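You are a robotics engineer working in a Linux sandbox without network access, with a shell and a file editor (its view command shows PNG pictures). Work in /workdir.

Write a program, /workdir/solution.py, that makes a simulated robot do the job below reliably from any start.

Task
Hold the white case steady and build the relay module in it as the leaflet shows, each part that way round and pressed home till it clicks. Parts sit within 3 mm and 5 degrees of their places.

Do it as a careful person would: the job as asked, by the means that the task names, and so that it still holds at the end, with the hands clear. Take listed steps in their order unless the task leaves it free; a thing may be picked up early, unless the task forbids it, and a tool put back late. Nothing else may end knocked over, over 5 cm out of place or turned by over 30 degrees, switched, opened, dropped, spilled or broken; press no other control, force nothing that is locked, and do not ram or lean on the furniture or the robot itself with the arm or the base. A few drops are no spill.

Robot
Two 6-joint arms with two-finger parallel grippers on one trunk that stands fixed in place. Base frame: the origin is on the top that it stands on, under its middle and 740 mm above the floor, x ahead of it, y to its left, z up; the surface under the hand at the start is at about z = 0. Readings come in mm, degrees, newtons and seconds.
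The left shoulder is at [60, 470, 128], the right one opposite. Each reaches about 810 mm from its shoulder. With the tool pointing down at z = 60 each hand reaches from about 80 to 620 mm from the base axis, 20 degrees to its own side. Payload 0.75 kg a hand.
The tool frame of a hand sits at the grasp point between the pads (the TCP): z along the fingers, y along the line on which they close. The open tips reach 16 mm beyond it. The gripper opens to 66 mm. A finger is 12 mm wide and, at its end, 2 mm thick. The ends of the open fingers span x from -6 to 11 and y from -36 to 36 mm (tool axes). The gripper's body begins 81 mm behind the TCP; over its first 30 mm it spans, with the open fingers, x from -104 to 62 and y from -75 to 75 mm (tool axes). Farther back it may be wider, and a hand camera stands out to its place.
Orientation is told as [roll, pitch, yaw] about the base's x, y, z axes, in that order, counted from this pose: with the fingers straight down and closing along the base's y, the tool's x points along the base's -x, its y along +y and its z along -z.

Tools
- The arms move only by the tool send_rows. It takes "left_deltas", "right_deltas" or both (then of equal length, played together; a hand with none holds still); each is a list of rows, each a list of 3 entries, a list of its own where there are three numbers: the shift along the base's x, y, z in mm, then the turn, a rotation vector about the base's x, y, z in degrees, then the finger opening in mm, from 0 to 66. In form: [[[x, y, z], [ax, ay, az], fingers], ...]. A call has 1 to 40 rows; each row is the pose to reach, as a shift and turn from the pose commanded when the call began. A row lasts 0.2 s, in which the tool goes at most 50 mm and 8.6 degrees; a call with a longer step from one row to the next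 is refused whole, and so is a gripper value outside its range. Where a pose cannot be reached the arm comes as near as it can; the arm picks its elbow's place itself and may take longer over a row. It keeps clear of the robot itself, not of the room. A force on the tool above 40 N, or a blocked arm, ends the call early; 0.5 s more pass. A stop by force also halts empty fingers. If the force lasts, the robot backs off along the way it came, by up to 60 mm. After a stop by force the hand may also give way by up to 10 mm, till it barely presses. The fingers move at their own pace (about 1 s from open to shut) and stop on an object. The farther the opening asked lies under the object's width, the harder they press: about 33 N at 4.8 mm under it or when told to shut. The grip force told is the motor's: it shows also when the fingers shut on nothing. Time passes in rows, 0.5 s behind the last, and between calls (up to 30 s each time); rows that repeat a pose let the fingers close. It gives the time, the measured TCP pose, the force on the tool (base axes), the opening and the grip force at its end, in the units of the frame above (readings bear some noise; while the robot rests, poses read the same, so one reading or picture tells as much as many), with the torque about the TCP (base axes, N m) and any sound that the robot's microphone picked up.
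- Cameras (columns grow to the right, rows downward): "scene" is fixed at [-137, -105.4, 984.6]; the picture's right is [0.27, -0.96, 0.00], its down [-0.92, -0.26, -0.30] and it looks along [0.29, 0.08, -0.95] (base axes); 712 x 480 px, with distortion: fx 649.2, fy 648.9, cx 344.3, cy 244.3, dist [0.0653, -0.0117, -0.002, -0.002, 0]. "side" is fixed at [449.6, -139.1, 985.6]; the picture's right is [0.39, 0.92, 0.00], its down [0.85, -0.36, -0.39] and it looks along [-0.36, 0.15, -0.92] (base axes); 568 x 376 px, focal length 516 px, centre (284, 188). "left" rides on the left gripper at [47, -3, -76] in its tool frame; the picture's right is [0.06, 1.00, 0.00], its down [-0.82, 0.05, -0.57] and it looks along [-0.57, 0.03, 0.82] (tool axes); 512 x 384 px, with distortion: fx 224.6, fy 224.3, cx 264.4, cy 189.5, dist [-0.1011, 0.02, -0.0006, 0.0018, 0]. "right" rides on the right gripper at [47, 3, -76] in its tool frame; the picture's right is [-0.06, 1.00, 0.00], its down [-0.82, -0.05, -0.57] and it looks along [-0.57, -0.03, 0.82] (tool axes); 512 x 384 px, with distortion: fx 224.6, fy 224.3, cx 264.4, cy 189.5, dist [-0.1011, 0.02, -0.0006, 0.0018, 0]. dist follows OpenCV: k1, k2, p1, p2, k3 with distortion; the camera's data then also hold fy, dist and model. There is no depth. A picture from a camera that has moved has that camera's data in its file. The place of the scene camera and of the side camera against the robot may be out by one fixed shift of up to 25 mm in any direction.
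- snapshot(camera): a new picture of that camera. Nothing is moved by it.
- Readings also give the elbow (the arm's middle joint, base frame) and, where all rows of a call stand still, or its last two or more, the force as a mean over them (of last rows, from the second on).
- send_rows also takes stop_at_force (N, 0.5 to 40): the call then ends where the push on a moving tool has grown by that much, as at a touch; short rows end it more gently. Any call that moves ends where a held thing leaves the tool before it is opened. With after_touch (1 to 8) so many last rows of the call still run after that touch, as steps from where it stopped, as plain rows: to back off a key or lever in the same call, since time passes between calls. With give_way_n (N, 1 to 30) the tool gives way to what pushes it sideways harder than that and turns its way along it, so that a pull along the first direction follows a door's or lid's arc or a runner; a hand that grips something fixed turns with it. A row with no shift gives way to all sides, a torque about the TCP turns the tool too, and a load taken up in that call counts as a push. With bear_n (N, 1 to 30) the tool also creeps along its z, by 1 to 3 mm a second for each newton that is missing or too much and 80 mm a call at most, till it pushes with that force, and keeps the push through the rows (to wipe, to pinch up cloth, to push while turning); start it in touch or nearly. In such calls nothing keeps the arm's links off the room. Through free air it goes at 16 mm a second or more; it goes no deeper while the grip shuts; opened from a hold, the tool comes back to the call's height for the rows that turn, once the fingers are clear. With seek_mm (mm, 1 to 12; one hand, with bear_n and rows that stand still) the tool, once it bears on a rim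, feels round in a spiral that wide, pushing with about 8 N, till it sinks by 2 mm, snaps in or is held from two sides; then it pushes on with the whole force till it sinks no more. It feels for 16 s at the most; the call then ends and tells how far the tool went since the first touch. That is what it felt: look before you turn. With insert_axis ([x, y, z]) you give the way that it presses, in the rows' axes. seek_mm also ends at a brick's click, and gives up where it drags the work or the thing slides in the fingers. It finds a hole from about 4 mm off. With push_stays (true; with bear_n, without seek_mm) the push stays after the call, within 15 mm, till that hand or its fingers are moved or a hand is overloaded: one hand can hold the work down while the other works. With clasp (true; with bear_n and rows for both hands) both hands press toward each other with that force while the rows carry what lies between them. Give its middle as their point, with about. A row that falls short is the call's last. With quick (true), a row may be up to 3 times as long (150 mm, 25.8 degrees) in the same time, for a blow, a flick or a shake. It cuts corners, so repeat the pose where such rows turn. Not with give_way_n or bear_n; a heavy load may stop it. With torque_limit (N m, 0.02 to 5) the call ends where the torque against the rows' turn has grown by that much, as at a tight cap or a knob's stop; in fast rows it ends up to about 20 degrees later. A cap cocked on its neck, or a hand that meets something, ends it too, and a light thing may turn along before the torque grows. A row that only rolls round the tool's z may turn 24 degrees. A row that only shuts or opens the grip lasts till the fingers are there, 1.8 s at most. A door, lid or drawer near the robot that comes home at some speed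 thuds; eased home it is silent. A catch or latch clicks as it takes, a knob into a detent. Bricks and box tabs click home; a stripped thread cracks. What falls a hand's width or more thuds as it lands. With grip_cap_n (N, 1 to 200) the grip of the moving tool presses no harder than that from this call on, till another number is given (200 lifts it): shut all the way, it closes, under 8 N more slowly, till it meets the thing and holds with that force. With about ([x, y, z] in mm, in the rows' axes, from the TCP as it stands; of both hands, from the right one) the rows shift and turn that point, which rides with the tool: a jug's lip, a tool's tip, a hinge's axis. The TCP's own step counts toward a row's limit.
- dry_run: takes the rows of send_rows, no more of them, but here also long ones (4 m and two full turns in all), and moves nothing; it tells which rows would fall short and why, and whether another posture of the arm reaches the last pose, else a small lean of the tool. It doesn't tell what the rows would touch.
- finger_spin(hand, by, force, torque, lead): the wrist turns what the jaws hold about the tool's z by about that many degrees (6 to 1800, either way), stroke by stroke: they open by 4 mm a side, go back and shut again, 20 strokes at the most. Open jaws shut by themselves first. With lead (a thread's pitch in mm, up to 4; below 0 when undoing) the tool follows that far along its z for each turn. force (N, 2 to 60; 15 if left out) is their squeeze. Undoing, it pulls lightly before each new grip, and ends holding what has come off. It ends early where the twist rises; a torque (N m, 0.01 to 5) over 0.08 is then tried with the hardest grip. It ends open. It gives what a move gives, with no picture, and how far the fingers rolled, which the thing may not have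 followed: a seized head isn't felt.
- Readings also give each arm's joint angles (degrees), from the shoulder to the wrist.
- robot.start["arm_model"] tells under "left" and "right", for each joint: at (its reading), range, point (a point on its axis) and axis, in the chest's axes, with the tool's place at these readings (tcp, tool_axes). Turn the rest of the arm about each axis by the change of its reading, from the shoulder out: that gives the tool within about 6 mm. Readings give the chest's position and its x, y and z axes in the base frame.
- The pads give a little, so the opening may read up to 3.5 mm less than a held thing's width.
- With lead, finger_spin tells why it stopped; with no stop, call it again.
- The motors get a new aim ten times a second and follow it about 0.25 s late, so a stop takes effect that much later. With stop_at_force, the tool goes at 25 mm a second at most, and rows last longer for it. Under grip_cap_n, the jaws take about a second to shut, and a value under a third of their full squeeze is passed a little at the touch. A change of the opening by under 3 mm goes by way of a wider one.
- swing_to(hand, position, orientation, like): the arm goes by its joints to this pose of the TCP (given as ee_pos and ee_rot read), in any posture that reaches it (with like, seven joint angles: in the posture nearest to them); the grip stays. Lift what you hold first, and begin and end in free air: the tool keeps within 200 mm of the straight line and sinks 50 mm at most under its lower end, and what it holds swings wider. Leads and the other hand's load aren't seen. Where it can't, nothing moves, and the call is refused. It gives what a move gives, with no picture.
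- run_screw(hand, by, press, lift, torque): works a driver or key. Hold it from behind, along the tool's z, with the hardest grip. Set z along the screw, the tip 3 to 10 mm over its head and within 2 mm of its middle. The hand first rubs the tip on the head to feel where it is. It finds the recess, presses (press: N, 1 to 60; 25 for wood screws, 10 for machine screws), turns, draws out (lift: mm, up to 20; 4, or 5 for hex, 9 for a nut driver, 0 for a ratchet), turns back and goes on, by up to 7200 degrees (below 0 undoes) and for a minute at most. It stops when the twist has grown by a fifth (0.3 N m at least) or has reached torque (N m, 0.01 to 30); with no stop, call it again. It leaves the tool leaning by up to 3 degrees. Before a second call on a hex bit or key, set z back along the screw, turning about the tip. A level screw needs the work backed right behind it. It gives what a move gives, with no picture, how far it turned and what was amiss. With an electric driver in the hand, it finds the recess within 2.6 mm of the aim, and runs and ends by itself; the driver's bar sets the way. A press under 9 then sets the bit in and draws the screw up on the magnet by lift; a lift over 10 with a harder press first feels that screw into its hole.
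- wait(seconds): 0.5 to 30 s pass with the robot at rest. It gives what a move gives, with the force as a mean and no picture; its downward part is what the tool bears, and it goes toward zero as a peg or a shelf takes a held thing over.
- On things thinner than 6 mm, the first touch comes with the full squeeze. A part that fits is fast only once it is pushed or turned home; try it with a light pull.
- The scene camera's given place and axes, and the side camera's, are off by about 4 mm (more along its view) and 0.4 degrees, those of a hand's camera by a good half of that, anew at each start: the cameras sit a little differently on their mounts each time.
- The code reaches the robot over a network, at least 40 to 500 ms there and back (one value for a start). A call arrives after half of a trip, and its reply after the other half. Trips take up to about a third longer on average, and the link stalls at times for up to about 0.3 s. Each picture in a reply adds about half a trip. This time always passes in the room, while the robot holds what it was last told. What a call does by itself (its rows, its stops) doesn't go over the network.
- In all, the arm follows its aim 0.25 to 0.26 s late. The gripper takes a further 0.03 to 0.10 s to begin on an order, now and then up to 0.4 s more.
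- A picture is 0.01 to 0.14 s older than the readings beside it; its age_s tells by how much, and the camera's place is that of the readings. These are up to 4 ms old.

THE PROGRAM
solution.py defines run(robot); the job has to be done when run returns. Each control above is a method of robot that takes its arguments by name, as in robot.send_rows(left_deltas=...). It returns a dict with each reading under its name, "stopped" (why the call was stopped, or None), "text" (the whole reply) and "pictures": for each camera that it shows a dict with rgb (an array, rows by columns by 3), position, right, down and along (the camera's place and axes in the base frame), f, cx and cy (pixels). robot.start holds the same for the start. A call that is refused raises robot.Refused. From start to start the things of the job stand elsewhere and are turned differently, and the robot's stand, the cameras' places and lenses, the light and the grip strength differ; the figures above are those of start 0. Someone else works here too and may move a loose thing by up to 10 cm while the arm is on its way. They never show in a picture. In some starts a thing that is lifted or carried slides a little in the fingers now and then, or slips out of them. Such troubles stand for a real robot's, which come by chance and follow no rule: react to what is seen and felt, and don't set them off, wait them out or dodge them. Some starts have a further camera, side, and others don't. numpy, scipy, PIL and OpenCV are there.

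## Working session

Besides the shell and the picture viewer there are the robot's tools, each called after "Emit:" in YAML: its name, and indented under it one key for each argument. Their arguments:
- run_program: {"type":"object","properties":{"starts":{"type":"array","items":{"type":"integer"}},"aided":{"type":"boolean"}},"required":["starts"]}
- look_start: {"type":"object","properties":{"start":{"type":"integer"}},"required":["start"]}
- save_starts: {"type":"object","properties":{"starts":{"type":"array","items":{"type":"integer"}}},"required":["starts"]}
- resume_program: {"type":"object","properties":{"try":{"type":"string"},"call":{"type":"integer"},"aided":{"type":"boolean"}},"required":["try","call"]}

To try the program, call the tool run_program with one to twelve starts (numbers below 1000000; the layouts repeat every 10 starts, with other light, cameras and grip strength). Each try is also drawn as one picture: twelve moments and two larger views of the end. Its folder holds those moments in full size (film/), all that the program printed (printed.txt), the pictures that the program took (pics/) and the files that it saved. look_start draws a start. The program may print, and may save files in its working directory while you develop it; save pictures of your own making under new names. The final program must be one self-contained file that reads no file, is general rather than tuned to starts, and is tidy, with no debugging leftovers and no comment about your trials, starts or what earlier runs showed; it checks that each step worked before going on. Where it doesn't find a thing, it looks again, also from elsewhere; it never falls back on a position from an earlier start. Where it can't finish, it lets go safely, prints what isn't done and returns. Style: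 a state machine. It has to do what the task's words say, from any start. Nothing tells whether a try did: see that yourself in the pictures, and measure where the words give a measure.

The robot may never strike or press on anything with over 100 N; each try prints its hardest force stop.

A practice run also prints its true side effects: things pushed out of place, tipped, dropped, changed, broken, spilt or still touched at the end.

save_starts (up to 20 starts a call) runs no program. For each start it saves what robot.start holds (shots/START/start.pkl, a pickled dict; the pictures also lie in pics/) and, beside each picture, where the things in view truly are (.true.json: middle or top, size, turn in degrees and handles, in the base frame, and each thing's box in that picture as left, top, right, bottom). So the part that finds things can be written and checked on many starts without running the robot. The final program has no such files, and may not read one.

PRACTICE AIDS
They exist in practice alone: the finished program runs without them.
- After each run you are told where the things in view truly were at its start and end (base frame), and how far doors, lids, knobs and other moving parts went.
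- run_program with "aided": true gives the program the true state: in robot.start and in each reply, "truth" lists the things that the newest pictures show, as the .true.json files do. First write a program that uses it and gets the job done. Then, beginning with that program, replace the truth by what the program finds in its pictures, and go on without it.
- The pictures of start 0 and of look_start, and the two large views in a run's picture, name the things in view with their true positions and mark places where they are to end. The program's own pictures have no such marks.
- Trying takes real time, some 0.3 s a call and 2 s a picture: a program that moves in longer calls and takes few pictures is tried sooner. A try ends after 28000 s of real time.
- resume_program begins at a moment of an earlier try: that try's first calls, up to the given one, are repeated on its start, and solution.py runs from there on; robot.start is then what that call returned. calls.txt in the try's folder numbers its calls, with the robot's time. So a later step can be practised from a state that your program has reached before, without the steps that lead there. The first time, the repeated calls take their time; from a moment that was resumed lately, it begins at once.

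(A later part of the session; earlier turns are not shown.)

```bash
cd /workdir; cat src/e_kin.py src/f_arm.py
```

```text
# ----------------------------------------------------------------------------
# Arms: kinematics, the room they take, and ways round obstacles.
# ----------------------------------------------------------------------------

HANDS = ('left', 'right')
FINGERS_DOWN = np.diag([-1.0, 1.0, -1.0, 1.0])
UPPER_ARM, FOREARM, WRIST_TO_TCP = np.array([59.55, 0.0, 300.0]), 300.0, 199.7
JOINT_LOW = np.array([-170.0, -60.0, 12.0, -150.0, -100.0, -172.0])
JOINT_HIGH = np.array([170.0, 68.0, 172.0, 150.0, 123.0, 172.0])
OPEN = 66.0


def mirror(hand):
    return 1.0 if hand == 'right' else -1.0


def shoulder(hand):
    return np.array([60.0, -470.0 * mirror(hand), 128.0])


def hinge(axis, angles):
    """Turns about a coordinate axis, for any array of angles."""
    angles = np.radians(angles)
    poses = np.zeros(np.shape(angles) + (4, 4)) + np.eye(4)
    i, j = (axis + 1) % 3, (axis + 2) % 3
    poses[..., i, i] = poses[..., j, j] = np.cos(angles)
    poses[..., j, i], poses[..., i, j] = np.sin(angles), -np.sin(angles)
    return poses


def links(hand, joints):
    """Frames of the upper arm, the forearm, the wrist and the TCP, for one posture or many."""
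    sign, angle = mirror(hand), np.asarray(joints, float).T
    upper = shift(*shoulder(hand)) @ hinge(2, sign * angle[0]) @ hinge(1, angle[1])
    fore = upper @ shift(*UPPER_ARM) @ hinge(1, angle[2] - 90)
    wrist = fore @ shift(FOREARM) @ hinge(0, sign * angle[3]) @ hinge(1, angle[4])
    return upper, fore, wrist, wrist @ hinge(0, sign * angle[5]) @ shift(WRIST_TO_TCP) @ hinge(1, 90)


def tcp_at(hand, joints):
    return links(hand, joints)[3]


def joints_for(hand, pose, near=np.zeros(6)):
    """Joint angles for a TCP pose, elbow up, the forearm rolled as in near; None if too far."""
    sign = mirror(hand)
    wrist = pose[:3, 3] - WRIST_TO_TCP * pose[:3, 2] - shoulder(hand)
    upper, reach = norm(UPPER_ARM), norm(wrist)
    if not 20 < reach < upper + FOREARM - 0.1:
        return None
    offset = np.arctan2(UPPER_ARM[0], UPPER_ARM[2])
    at_shoulder = np.arccos((upper ** 2 + reach ** 2 - FOREARM ** 2) / (2 * upper * reach))
    at_elbow = np.arccos((upper ** 2 + FOREARM ** 2 - reach ** 2) / (2 * upper * FOREARM))
    pan, lean, bend = np.degrees([np.arctan2(wrist[1], wrist[0]),
                                  np.arctan2(norm(wrist[:2]), wrist[2]) - at_shoulder - offset,
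                                  np.pi - at_elbow + offset])
    rest = (inverse(turn(z=pan) @ turn(y=lean + bend - 90)) @ pose @ turn(y=-90))[:3, :3]
    roll, pitch, spin = np.degrees([np.arctan2(rest[1, 0], -rest[2, 0]),
                                    np.arccos(np.clip(rest[0, 0], -1, 1)),
                                    np.arctan2(rest[0, 1], rest[0, 2])])
    joints = np.array([sign * pan, lean, bend, sign * roll, pitch, sign * spin])
    if abs(wrapped(joints[3] - near[3])) > 90:
        joints[3:] = wrapped(joints[3] + 180), -pitch, wrapped(joints[5] + 180)
    return joints


def reachable(hand, pose, near=np.zeros(6)):
    """Joint angles for a pose, if they lie within the joints' working ranges."""
    joints = joints_for(hand, pose, near)
    return joints if joints is not None and ((joints > JOINT_LOW) & (joints < JOINT_HIGH)).all() else None


def jacobian(hand, joints):
    """TCP shift (mm) and turn (degrees) for a degree of each joint."""
    here = tcp_at(hand, joints)
    return np.stack([step_between(here, there) / 0.01 for there in tcp_at(hand, joints + 0.01 * np.eye(6))], axis=1)


def pointing(position, yaw=0.0, pitch=0.0, roll=0.0):
    """A TCP pose with the fingers down, then leant in its own axes."""
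    return shift(*position) @ turn(z=yaw) @ FINGERS_DOWN @ turn(y=pitch) @ turn(x=roll)


def beads(first, last, count):
    """Balls (x, y, z, radius) in a row."""
    return np.linspace(first, last, count)


UPPER_BALLS = np.r_[beads([0, 0, 100, 28], [0, 0, 260, 28], 5), beads([0, 0, 300, 36], [60, 0, 300, 36], 3)]
FORE_BALLS = np.r_[beads([45, 0, 0, 28], [150, 0, 0, 24], 4), beads([185, 0, 0, 32], [300, 0, 0, 32], 4)]
HAND_BALLS = np.r_[beads([0, 0, -190, 30], [0, 0, -125, 32], 3),
                   beads([12, -62, -96, 16], [12, 62, -96, 16], 7), beads([-12, -62, -96, 16], [-12, 62, -96, 16], 7),
                   [[-42, 0, -122, 20], [50, 0, -80, 15], [32, 0, -98, 12]],
                   [[x, y, z, 15] for y in (-9, 9) for x, z in ((-78, -120), (-96, -111))]]
TIP_BALLS = np.array([[x, y, z, r] for z, y, r, xs in ((14.5, 1.5, 1.5, (-0.3, 6.9)), (10.5, 1.5, 1.5, (-1.5, 7.6)),
                                                       (6, 2, 2, (-2.3, 7.8)), (1, 3, 3, (-2.8, 7.7)),
                                                       (-6, 4.5, 4.5, (-3.5, 7.5)), (-16, 8, 7.5, (-4, 7)))
                      for x in xs])
ROOT_BALLS = np.array([[-6, 14, -33, 12], [9, 14, -33, 12], [-8, 22, -55, 17], [10, 22, -55, 18]], float)


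def both_fingers(balls, opening):
    finger = balls + [0, opening / 2, 0, 0]
    return np.r_[finger, finger * [1, -1, 1, 1]]


def hand_balls(opening):
    return np.r_[HAND_BALLS, both_fingers(np.r_[TIP_BALLS, ROOT_BALLS], opening)]


def placed(frames, balls):
    """Balls carried into the base frame by one frame or many."""
    centres = balls[:, :3] @ np.swapaxes(frames[..., :3, :3], -1, -2) + frames[..., None, :3, 3]
    return np.concatenate([centres, np.broadcast_to(balls[:, 3:], centres.shape[:-1] + (1,))], axis=-1)


def arm_balls(hand, joints, tool_balls):
    upper, fore, _, tool = links(hand, joints)
    return np.concatenate([placed(upper, UPPER_BALLS), placed(fore, FORE_BALLS), placed(tool, tool_balls)], axis=-2)


POST_BALLS = np.r_[[[0, 0, 14, 50], [0, 0, 36, 49], [0, 0, 74, 40]], beads([-10, 0, 115, 23], [-198, 0, 640, 23], 24)]
BASE_BALLS = np.array([[60 + x, y, z, r] for y in (-470, 470)
                       for x, z, r in ((0, 15, 66), (0, 60, 66), (0, 130, 52), (-140, 30, 70))])
BASE_PLATES = [(shift(60, y) @ turn(z=yaw), np.array([-98.0, -41, 0]), np.array([98.0, 41, 12]))
               for y in (-470, 470) for yaw in (0, 45, 90, 135)]
WALL_Y = 605.0


def ball_gaps(balls, others):
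    return (np.linalg.norm(balls[..., None, :3] - others[:, :3], axis=-1) - others[:, 3]).min(axis=-1) - balls[..., 3]


def box_gaps(balls, boxes):
    gaps = np.full(balls.shape[:-1], np.inf)
    for pose, low, high in boxes:
        local = (balls[..., :3] - pose[:3, 3]) @ pose[:3, :3]
        beyond = np.maximum(low - local, local - high)
        gaps = np.minimum(gaps, np.linalg.norm(np.maximum(beyond, 0), axis=-1) + np.minimum(beyond.max(axis=-1), 0))
    return gaps - balls[..., 3]


class Room:
    """What one arm, with what it holds, has to keep clear of."""

    def __init__(self, hand, tool_balls, boxes, balls):
        self.hand, self.tool_balls = hand, tool_balls
        self.boxes, self.balls = BASE_PLATES + boxes, np.r_[POST_BALLS, BASE_BALLS, balls]

    def clearance(self, postures):
        """The least gap in mm for each posture."""
        upper, fore, _, tool = links(self.hand, np.atleast_2d(postures))
        upper_arm, gripper = placed(upper, UPPER_BALLS), placed(tool, self.tool_balls)
        balls = np.concatenate([placed(fore, FORE_BALLS), gripper], axis=1)
        gaps = np.minimum(np.minimum(ball_gaps(balls, self.balls), box_gaps(balls, self.boxes)),
                          balls[..., 2] - balls[..., 3])
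        whole = np.concatenate([upper_arm, balls], axis=1)
        own = np.linalg.norm(gripper[:, :, None, :3] - upper_arm[:, None, :, :3], axis=-1)
        own = own - gripper[:, :, None, 3] - upper_arm[:, None, :, 3]
        return np.min([gaps.min(axis=1), (WALL_Y - whole[..., 1] - whole[..., 3]).min(axis=1), own.min(axis=(1, 2))],
                      axis=0)

    def route(self, start, goal, margin=25.0):
        """Postures from start to goal that keep the margin, or as much of it as the two ends allow."""
        ends = np.minimum(self.clearance([start, goal]) - 2, margin)
        random = np.random.default_rng(1)

        def raised(joints, height):
            pose = shift(*random.normal(size=2) * height / 4, height) @ tcp_at(self.hand, joints)
            found = reachable(self.hand, pose, joints)
            return joints if found is None or abs(found[5] - joints[5]) > 90 else found

        def is_free(path):
            spots = tcp_at(self.hand, path)[:, :3, 3]
            away = np.linalg.norm(spots[:, None] - spots[[0, -1]], axis=2)
            needed = np.minimum((ends + 0.15 * away).min(axis=1), margin)
            return all((self.clearance(path[k::5]) >= needed[k::5]).all() for k in range(min(5, len(path))))

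        for attempt in range(160):
            heights = random.uniform(0.3, 1, size=2) * min(40 + 15 * attempt, 260)
            corners = [raised(start, heights[0]), raised(goal, heights[1])] if attempt else []
            if attempt > 12 and attempt % 2:
                middle = np.mean(corners, axis=0) + random.normal(size=6) * [15, 10, 10, 8, 15, 50]
                corners.insert(1, np.clip(middle, JOINT_LOW, JOINT_HIGH))
            path = spaced([start, *corners, goal])
            if is_free(path):
                return path
        return None


def spaced(corners):
    """Postures at most 1.5 degrees apart along straight lines between the corners."""
    rates = np.array([1, 1, 1, 0.6, 0.6, 0.4]) / 1.5
    return np.concatenate([corners[:1]] + [np.linspace(a, b, int(np.abs((b - a) * rates).max()) + 2)[1:]
                                           for a, b in zip(corners, corners[1:])])
# ----------------------------------------------------------------------------
# Moving: each joint sticks until its aim is beyond a band round where it stands.
# ----------------------------------------------------------------------------

STIFFNESS = np.array([0.75, 4.6, 3.96, 0.18, 0.65, 0.18])  # N m a degree


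class Trouble(Exception):
    """A step did not go as it should."""


class Arm:
    """One arm. Its poses are the ones it reads, which lie a little off the true ones."""

    def __init__(self, hand, link):
        self.hand, self.link = hand, link
        self.opening = OPEN
        self.read(link.reply)
        self.aim = self.pose.copy()
        self.droop = np.zeros(6)
        self.given_mount = self.mount = inverse(self.pose) @ View(link.reply['pictures'][hand]).pose

    def read(self, reply):
        pose = shift(*reply[self.hand + '_ee_pos'])
        pose[:3, :3] = Rotation.from_euler('xyz', reply[self.hand + '_ee_rot'], degrees=True).as_matrix()
        self.joints = np.delete(np.array(reply[self.hand + '_joint angles'], float), 2)
        self.stands_at(pose @ FINGERS_DOWN)
        self.gap = reply[self.hand + '_opening']
        self.force = np.array(reply.get(self.hand + '_mean force', reply[self.hand + '_contact_force']))

    def stands_at(self, pose):
        self.pose = pose
        solved = self.solve(pose)
        if solved is not None and np.abs(solved - self.joints).max() < 3:
            self.joints = solved

    def solve(self, pose):
        return joints_for(self.hand, pose, self.joints)

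    def band(self):
        """Half the friction band of each joint; the shoulder's grows with the arm's reach."""
        _, fore, wrist, _ = links(self.hand, self.joints)
        reach = sum(norm((frame[:3, 3] - shoulder(self.hand))[:2]) for frame in (fore, wrist)) / 600
        return np.array([0.12, 0.42 + 0.5 * reach, 0.34, 0.12, 0.12, 0.1])

    def lead(self):
        """How far each joint's aim is ahead of it."""
        aimed = self.solve(self.aim)
        return self.droop.copy() if aimed is None else wrapped(aimed - self.joints)

    def play(self, poses, opening=None, free=True, **options):
        """Sends the aim through poses, one a row."""
        if opening is not None:
            self.opening = float(np.clip(opening, 0, OPEN))
        before = self.joints
        steps = [step_between(self.aim, pose) for pose in poses]
        rows = [[s[:3].tolist(), s[3:].tolist(), self.opening] for s in steps]
        reply = self.link.call('send_rows', self, poses[-1], **{self.hand + '_deltas': rows}, **options)
        if 'out of reach' in reply['text']:
            self.aim = tcp_at(self.hand, self.joints + self.droop)
        elif free and not reply['stopped']:
            lead, band, moved = self.lead(), self.band(), self.joints - before
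            sliding = np.abs(moved) > 0.25
            self.droop = np.where(sliding, lead - np.sign(moved) * band, np.clip(self.droop, lead - band, lead + band))
            self.droop = np.clip(self.droop, -3, 3)
        return reply

    def grip(self, opening, **options):
        return self.play([self.aim], opening, free=False, **options)

    def aim_at(self, aim, speed=8.0, rest=0, **options):
        """Takes the aim to a pose in short, even rows."""
        step = step_between(self.aim, aim)
        count = min(int(np.ceil(max(norm(step[:3]) / speed, norm(step[3:]) / 3, 1))), 36)
        rows = [stepped(self.aim, step * k / count) for k in range(1, count + 1)]
        return self.play(rows + [aim] * rest, **options)

    def aim_for(self, goal, slack=0.0):
        """The aim that just draws the arm to the goal.

        Wrist joints that are within slack degrees stay, and the stiffer joints make up for them.
        """
        wanted = self.solve(goal)
        if wanted is None:
            raise Trouble(f'the {self.hand} arm cannot reach its goal')
        error = wrapped(wanted - self.joints)
        stays = (np.abs(error) < slack) & (np.arange(6) >= 3)
        if stays.any():
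            rates = jacobian(self.hand, self.joints)[:3]
            error[:3] += np.linalg.solve(rates[:, :3], rates[:, stays] @ error[stays])
        pull = np.clip(error / [0.02, 0.1, 0.04, 0.1, 0.1, 0.1], -1, 1)
        lead = np.where(stays, self.lead(), error + self.droop + pull * self.band())
        return tcp_at(self.hand, self.joints + lead)

    def settle(self, goal, tolerance=0.5, axis=(0, 0, 1), tries=5):
        """Brings the arm to a goal nearby; it may be farther off along the axis than across it."""
        for _ in range(tries):
            error = step_between(self.pose, goal)
            along = error[:3] @ axis
            if max(norm(error[:3] - along * np.array(axis)), abs(along) / 2.5, norm(error[3:]) / 2.5) < tolerance:
                return True
            self.check(self.aim_at(self.aim_for(goal, slack=0.5)))
        return False

    def check(self, reply):
        if reply['stopped'] or 'out of reach' in reply['text']:
            raise Trouble(f'the {self.hand} arm was held up: {reply["stopped"] or "out of reach"}')
        return reply

    def line(self, goal):
        """Postures along a straight way of the TCP."""
        step = step_between(self.pose, goal)
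        count = int(max(norm(step[:3]) / 3, norm(step[3:]), 1)) + 1
        path = [self.joints]
        for share in np.arange(1, count + 1) / count:
            path.append(joints_for(self.hand, stepped(self.pose, step * share), path[-1]))
            if path[-1] is None:
                raise Trouble(f'the {self.hand} arm cannot reach its goal')

    def follow(self, path, opening=None, speed=30.0, **options):
        """Runs along closely spaced postures, easing in and out."""
        heading = np.gradient(path, axis=0)
        leads = self.droop + self.band() * np.clip(heading / (0.05 * np.abs(heading).max() + 1e-9), -1, 1)
        aims = tcp_at(self.hand, path + leads)
        steps = [step_between(a, b) for a, b in zip([self.aim, *aims], aims)]
        cost = np.cumsum([max(norm(s[:3]) / speed, norm(s[3:]) / 6.0, 1e-6) for s in steps])
        rows, done = [], 0.0
        while done < cost[-1] - 1e-6:
            done = min(done + min(1.0, 0.4 + 0.6 * done, 0.2 + 0.5 * (cost[-1] - done)), cost[-1])
            k = min(np.searchsorted(cost, done), len(aims) - 1)
            before = cost[k - 1] if k else 0.0
            rows.append(stepped(aims[k - 1] if k else self.aim, steps[k] * (done - before) / (cost[k] - before)))
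        for first in range(0, len(rows), 40):
            reply = self.check(self.play(rows[first:first + 40], opening, **options))
        return reply

    def slide(self, goal, opening=None, speed=14.0, **options):
        return self.follow(self.line(goal), opening, speed, **options)


class Link:
    """The robot's controls, keeping both arms' readings up to date."""

    def __init__(self, robot):
        self.robot, self.reply = robot, robot.start
        self.arms = {hand: Arm(hand, self) for hand in HANDS}
        self.clicks = 0

    def call(self, control, mover=None, aim=None, **arguments):
        try:
            reply = getattr(self.robot, control)(**arguments)
        except self.robot.Refused as refusal:
            raise Trouble(f'{control} was refused: {refusal}')
        if 'left_ee_pos' in reply:
            self.reply = reply
            for arm in self.arms.values():
                arm.read(reply)
        if mover:
            mover.aim = mover.pose.copy() if 'is now the measured' in reply['text'] else aim
        self.clicks += 'click' in reply['text']
        return reply
```

```bash
cd /workdir; cat src/g_things.py src/h_job.py
```

```text
# ----------------------------------------------------------------------------
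# The things of the job, and the leaflet's steps. A thing's x is the case's long
# axis, away from the red corner; its y points to the back; z is up.
# ----------------------------------------------------------------------------

DOWN, TO_BACK, TO_FRONT = np.array([0.0, 0, -1]), np.array([0.0, 1, 0]), np.array([0.0, -1, 0])
BOARD_Z = 8.0
SOCKET_Z = BOARD_Z + 10.1 - 7
HOOD_Z = BOARD_Z + 1.6
PLUG_Z = BOARD_Z + 14.6 - 6.4
REST_HEIGHT = {'board': 12.0}

TRAY_PLACES = {'orange relay 1': (-71.2, 30), 'blue relay 1': (-23.2, 30), 'blue relay 2': (24.8, 30),
               'orange relay 2': (72.8, 30), 'radio': (-75, -30), 'converter': (-31, -30),
               'fuse': (7, -30), 'display': (67, -30)}


@dataclass
class Grip:
    """Where the fingers take a thing, in its frame."""
    width: float
    opening: float       # before and after the hold
    middle: tuple        # x and y of the pads
    tips_z: float
    yaws: tuple          # directions in which the hand may face
    pitches: tuple       # leans of the hand, the best first


@dataclass
class Step:
    """One part's way home, in the case's frame."""
    name: str
    kind: str
    hand: str
    home: np.ndarray
    axis: np.ndarray
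    depth: float         # from meeting the rim to home


LEANS = (0, -6, -12, -18, -24, -30, -36, 8, 16, 24)
GRIPS = {
    'left ear': Grip(24, 50, (-94, 0), 3.0, (0, 180), (-45, -50, -40, -54, -34, -28, -22, -15, 15, 22, 28, 34)),
    'right ear': Grip(24, 50, (94, 0), 3.0, (180, 0), (-45, -50, -40, -54, -34, -28, -22, -15, 15, 22, 28, 34)),
    'board': Grip(40, 54, (5.6, 0), 14.0, (0, 180), LEANS + (-42, 30)),
    'hood': Grip(56, 66, (0, 0), 26.0, (0, 180), LEANS + (30,)),
    'orange': Grip(29, 43, (0, 0), 17.0, (0, 180), LEANS),
    'blue': Grip(29, 43, (0, 0), 17.0, (0, 180), LEANS),
    'converter': Grip(32, 46, (0, 0), 15.0, (0, 180), LEANS),
    'radio': Grip(32, 46, (0, 0), 17.0, (0, 180), LEANS),
    'fuse': Grip(22, 36, (0, 0), 15.0, (0, 180), LEANS),
    'display': Grip(38, 52, (0, 0), 9.5, (0, 180), LEANS),
    'plug': Grip(22, 36, (0, -5), 2.5, (90, -90), LEANS),
}
STEPS = (
    [Step('board', 'board', 'left', shift(z=BOARD_Z), DOWN, 14 - BOARD_Z)]
    + [Step(name, name.split()[0], 'right', shift(x, 0, SOCKET_Z), DOWN, 7)
       for name, x in (('orange relay 1', -63), ('blue relay 1', -46), ('blue relay 2', -29),
                       ('orange relay 2', -12), ('converter', 27), ('fuse', 63), ('radio', 46))]
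    + [Step('hood', 'hood', 'left', shift(z=HOOD_Z), DOWN, 36),
       Step('display', 'display', 'right', shift(36, 0, HOOD_Z + 41), DOWN, 7)]
    + [Step(f'front plug {k + 1}', 'plug', 'right', upright(x, -47.3, PLUG_Z, 0), TO_BACK, 8)
       for k, x in enumerate((-36, 36))]
    + [Step(f'back plug {k + 1}', 'plug', 'right', upright(x, 47.3, PLUG_Z, 180), TO_FRONT, 8)
       for k, x in enumerate((-36, 36))])

BULKS = {
    'case': [(-80, 80, -46, 46, 0, 14), (-102, 102, -12, 12, 0, 14)],
    'board': [(-76.5, 76.5, -42.5, 42.5, 0, 1.6), (-72.5, 71, -18, 18, 0, 10.1), (-1.4, 12.6, -20, 20, 0, 31.7)]
    + [(x - 13, x + 13, y - 7, y + 7, 0, 20.4) for x in (-36, 36) for y in (-35.5, 35.5)],
    'rails': [(-50, 50, -55, 55, 0, 12)],
}


def grasp_pose(grip, yaw, pitch):
    """The tool's pose in the thing's frame."""
    tool = pointing((0, 0, 0), yaw, pitch)
    pad, corners = apply(tool, [3.0, 0, 10]), apply(tool, [[-1.8, 0, 16], [8.4, 0, 16]])
    return shift(grip.middle[0] - pad[0], grip.middle[1] - pad[1], grip.tips_z - corners[:, 2].min()) @ tool


class Thing:
    """A thing lies by itself, sits in another, or is held by an arm: its host."""

    def __init__(self, name, kind, place=None, host=None):
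        self.name, self.kind, self.shape = name, kind, SHAPES.get(kind)
        self.place, self.host = place, host
        self.seen = {}

    def pose(self, hand=None):
        """Its pose; for a hand, as that hand's camera last saw it."""
        if isinstance(self.host, Thing):
            return self.host.pose(hand) @ self.place
        return self.host.pose @ self.place if self.host else self.seen.get(hand, self.place)

    def root(self):
        return self.host.root() if isinstance(self.host, Thing) else self

    def rest(self, pose):
        return upright(pose[0, 3], pose[1, 3], REST_HEIGHT.get(self.kind, 0.0), yaw_of(pose))

    def saw(self, hand, pose):
        if self.host:
            host = self.host.pose(hand) if isinstance(self.host, Thing) else self.host.pose
            self.place = inverse(host) @ pose
            return
        if self.place is None or norm((pose - self.pose(hand))[:2, 3]) > 25:
            self.seen = {}
        self.place, self.seen[hand] = self.rest(pose), pose

    def put(self, host, place):
        self.host, self.place, self.seen = host, place, {}

    def bulk(self):
        if self.kind in BULKS:
            return [(np.array(b[::2], float), np.array(b[1::2], float)) for b in BULKS[self.kind]]
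        return [(self.shape.low, self.shape.high)]

    def boxes(self):
        if self.kind == 'leaflet':
            sheet = self.pose() @ shift(0, -96, 0) @ turn(x=62)
            return [(sheet, np.array([-210.0, 0, -120]), np.array([210.0, 300, 0]))]
        return [(self.pose(), low, high) for low, high in self.bulk()]

    def balls(self):
        """Balls that fill it, in its host's frame."""
        found = []
        for low, high in self.bulk():
            radius = np.clip((high - low).min() / 2, 5, 12)
            inset = np.minimum(0.75 * radius, (high - low) / 2)
            ticks = [np.linspace(a, b, int(np.ceil((b - a) / 28)) + 1) for a, b in zip(low + inset, high - inset)]
            found += [[*centre, radius] for centre in itertools.product(*ticks)]
        return placed(self.place, np.array(found))
# ----------------------------------------------------------------------------
# The job.
# ----------------------------------------------------------------------------

OTHER = {'left': 'right', 'right': 'left'}
STANDOFF = 55.0
ROOMY = 20.0
FAR, NEAR, CLOSE = ([8, 8, 6, 2.5, 2.5, 3], 36), ([3, 3, 3, 1.5, 1.5, 1.5], 14), ([1.2, 1.2, 1.2, 0.7, 0.7, 0.7], 7)
REST_POSES = {'left': pointing((260, 250, 230), -45), 'right': pointing((230, -260, 230), 50)}


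def above(pose, height):
    return shift(z=height) @ pose


class Job:
    def __init__(self, robot):
        self.link = Link(robot)
        self.arms = self.link.arms
        self.things = {kind: Thing(kind, kind) for kind in ('case', 'board', 'hood', 'tray', 'leaflet', 'rails')}
        self.case, self.tray = self.things['case'], self.things['tray']
        for name, (x, y) in TRAY_PLACES.items():
            self.things[name] = Thing(name, name.split()[0], shift(x, y, 5), self.tray)
        self.holder = None
        self.done = []

    # -- what is where ---------------------------------------------------------

    def known(self):
        return [thing for thing in self.things.values() if thing.root().place is not None]

    def load(self, arm):
        return next((thing for thing in self.things.values() if thing.host is arm), None)

    def tool_balls(self, arm, opening=None):
        load = self.load(arm)
        balls = hand_balls(max(arm.gap, opening or 0))
        return np.r_[balls, load.balls()] if load else balls

    def boxes(self, without=()):
        return [box for thing in self.known() if thing not in without and not isinstance(thing.host, Arm)
                for box in thing.boxes()]

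    def room(self, arm, opening=None):
        other = self.arms[OTHER[arm.hand]]
        return Room(arm.hand, self.tool_balls(arm, opening), self.boxes(),
                    arm_balls(other.hand, other.joints, self.tool_balls(other)))

    def go(self, arm, pose, opening=None):
        """Takes the hand to a pose in free air."""
        goal = reachable(arm.hand, pose)
        path = None if goal is None else self.room(arm, opening).route(arm.joints, goal)
        if path is None:
            raise Trouble(f'no free way for the {arm.hand} arm')
        arm.follow(path, opening)

    # -- looking ---------------------------------------------------------------

    def look(self, arm):
        view = View(self.link.call('snapshot', camera=arm.hand)['pictures'][arm.hand])
        arm.stands_at(view.pose @ inverse(arm.given_mount))
        view.pose, view.hand = arm.pose @ arm.mount, arm.hand
        view.fingers = [(shape, inverse(arm.mount)) for shape in finger_shapes(arm.gap)]
        return view

    def calibrate(self, arm):
        """Finds how the hand's camera sits against the open fingers."""
        view = View(self.link.call('snapshot', camera=arm.hand)['pictures'][arm.hand])
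        arm.given_mount = inverse(arm.pose) @ view.pose
        tips, roots = finger_shapes(arm.gap)
        guess = inverse(arm.given_mount)
        found = fit(view, [(tips, np.eye(4))], guess, [2, 2, 3, 0.25, 0.25, 0.25], [(roots, guess)],
                    pivot=arm.given_mount, reach=14)
        arm.mount = inverse(found.pose) if found.support > 0.7 else arm.given_mount
        return found.support > 0.7

    def members(self, thing):
        return [other for other in self.known() if other is thing or other.host is thing]

    def measure(self, view, thing, level, guess=None):
        """Fits a thing, with all that sits in it, near where it is expected."""
        members, camera = self.members(thing), inverse(view.pose)
        pose = thing.pose(view.hand)
        group = [(member.shape, inverse(pose) @ member.pose(view.hand)) for member in members]
        others = [(other.shape, camera @ other.pose(view.hand)) for other in self.known()
                  if other not in members and other.shape and other.kind != 'leaflet']
        doubt, reach = level
        found = fit(view, group, camera @ (pose if guess is None else guess), doubt, others, up=camera[:3, 2], reach=reach)
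        if reach > 10:
            found = fit(view, group, found.pose, CLOSE[0], others, up=camera[:3, 2], reach=CLOSE[1])
        found.seen = view.pose @ found.pose
        return found

    def track(self, view, thing, level):
        found = self.measure(view, thing, level)
        if found.support < 0.5:
            raise Trouble(f'the {thing.name} is not where it was')
        thing.saw(view.hand, found.seen)

    # -- planning --------------------------------------------------------------

    def ease(self, hand, grip, poses, without, balls):
        """How freely a hand fits at some poses: the least gap, that at the finger tips counting eightfold."""
        postures = [reachable(hand, pose) for pose in poses]
        if any(joints is None for joints in postures):
            return -np.inf
        boxes = self.boxes(without)
        room = Room(hand, np.r_[HAND_BALLS, both_fingers(ROOT_BALLS, grip.opening)], boxes, balls)
        tips = placed(np.array(poses), np.r_[both_fingers(TIP_BALLS, grip.width), both_fingers(TIP_BALLS, grip.opening)])
        tip_gap = min(box_gaps(tips, room.boxes).min(), ball_gaps(tips, room.balls).min() - 4)
        wrist = np.abs(np.array(postures)[:, 4]).min()
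        return min(room.clearance(postures).min(), 8 * tip_gap, 1.5 * wrist, ROOMY)

    def grasps(self, grip):
        """Every grasp, with a small cost for being less handy."""
        return [(grasp_pose(grip, yaw, pitch), 0.4 * rank) for yaw in grip.yaws for rank, pitch in enumerate(grip.pitches)]

    def best_grasp(self, step, part, holder_balls):
        grip, home = GRIPS[step.kind], self.case.pose() @ step.home
        before = self.case.pose() @ shift(*-step.axis * (step.depth + 14)) @ step.home
        scored = []
        for grasp, cost in self.grasps(grip):
            poses = [part.pose() @ grasp, above(part.pose() @ grasp, STANDOFF),
                     home @ grasp, before @ grasp, above(before @ grasp, 40)]
            scored.append((self.ease(step.hand, grip, poses, [part], holder_balls) - cost, grasp))
        return max(scored, key=lambda pair: pair[0])

    def holds(self, hand):
        """Ways to hold the case by its ear: score, grasp and the room that the arm takes."""
        grip, found = GRIPS[hand + ' ear'], []
        for grasp, cost in self.grasps(grip):
            pose = self.case.pose() @ grasp
            score = self.ease(hand, grip, [pose, above(pose, STANDOFF)], [self.case], np.zeros((0, 4))) - cost / 2
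            if score > 0:
                found.append((score, grasp, arm_balls(hand, reachable(hand, pose), hand_balls(grip.width))))
        return sorted(found, key=lambda hold: -hold[0])

    def plan(self, step, part):
        """The grasp for a part, and the hold for the case; None where the present hold will do."""
        hand = OTHER[step.hand]
        best = (-np.inf, None, None)
        if self.holder is self.arms[hand]:
            score, grasp = self.best_grasp(step, part, arm_balls(hand, self.holder.joints, hand_balls(24)))
            best = (score + 6, grasp, None)
        for hold_score, hold, balls in self.holds(hand):
            if hold_score > best[0] + 1:
                score, grasp = self.best_grasp(step, part, balls)
                best = max(best, (min(score, hold_score), grasp, hold), key=lambda plan: plan[0])
        return best

    # -- doing -----------------------------------------------------------------

    def reach_for(self, arm, thing, grip, grasp):
        """Brings the open fingers round a thing, by sight."""
        root = thing.root()
        self.go(arm, above(thing.pose(arm.hand) @ grasp, STANDOFF), OPEN)
        self.track(self.look(arm), root, FAR)
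        height = thing.shape.high[2] - grip.tips_z + 7
        arm.slide(above(thing.pose(arm.hand) @ grasp, height))
        self.track(self.look(arm), root, NEAR)
        arm.opening = grip.opening
        arm.settle(above(thing.pose(arm.hand) @ grasp, height), 1.0)
        arm.slide(above(thing.pose(arm.hand) @ grasp, 1.0), speed=8)
        arm.settle(thing.pose(arm.hand) @ grasp, 0.6, tries=3)

    def close_on(self, arm, thing, grip):
        arm.grip(0)
        if abs(arm.gap - grip.width + 1) > 3.5:
            raise Trouble(f'the fingers did not close on the {thing.name}')

    def hold_case(self, arm, hold):
        grip = GRIPS[arm.hand + ' ear']
        self.reach_for(arm, self.case, grip, hold)
        self.close_on(arm, self.case, grip)
        self.holder = arm

    def let_go(self, arm, grip):
        arm.grip(grip.opening)
        arm.slide(above(arm.pose, STANDOFF))

    def free_case(self):
        if self.holder:
            arm, self.holder = self.holder, None
            self.let_go(arm, GRIPS[arm.hand + ' ear'])

    def pick(self, arm, part, grasp):
        grip = GRIPS[part.kind]
        self.reach_for(arm, part, grip, grasp)
        self.close_on(arm, part, grip)
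        self.track(self.look(arm), part.root(), NEAR)
        pose = part.pose(arm.hand)
        part.put(arm, inverse(arm.pose) @ pose)
        arm.slide(above(arm.pose, 12), speed=5)
        arm.slide(above(arm.pose, STANDOFF - 12))
        self.track(self.look(arm), part, NEAR)

    def aligned(self, arm, step, part, gap):
        """The tool's pose with the part so far before its home."""
        return self.case.pose(arm.hand) @ shift(*-step.axis * gap) @ step.home @ inverse(part.place)

    def offset(self, arm, step, part):
        """Where the held part is from its home: along the way in, across it, and turned."""
        error = step_between(step.home, inverse(self.case.pose(arm.hand)) @ part.pose())
        along = error[:3] @ step.axis
        return -along, error[:3] - along * step.axis, error[3:]

    def line_up(self, arm, step, part):
        axis = self.case.pose(arm.hand)[:3, :3] @ step.axis
        self.go(arm, above(self.aligned(arm, step, part, step.depth + 14), 40))
        view = self.look(arm)
        self.track(view, self.case, FAR)
        self.track(view, part, NEAR)
        arm.slide(self.aligned(arm, step, part, step.depth + 12))
        for _ in range(6):
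            view = self.look(arm)
            self.track(view, self.case, NEAR)
            self.track(view, part, CLOSE)
            gap, across, turned = self.offset(arm, step, part)
            if gap < step.depth + 4 and norm(across) < 0.5 and norm(turned) < 1.2:
                return
            arm.settle(self.aligned(arm, step, part, step.depth + 2.5), 0.3, axis)
```

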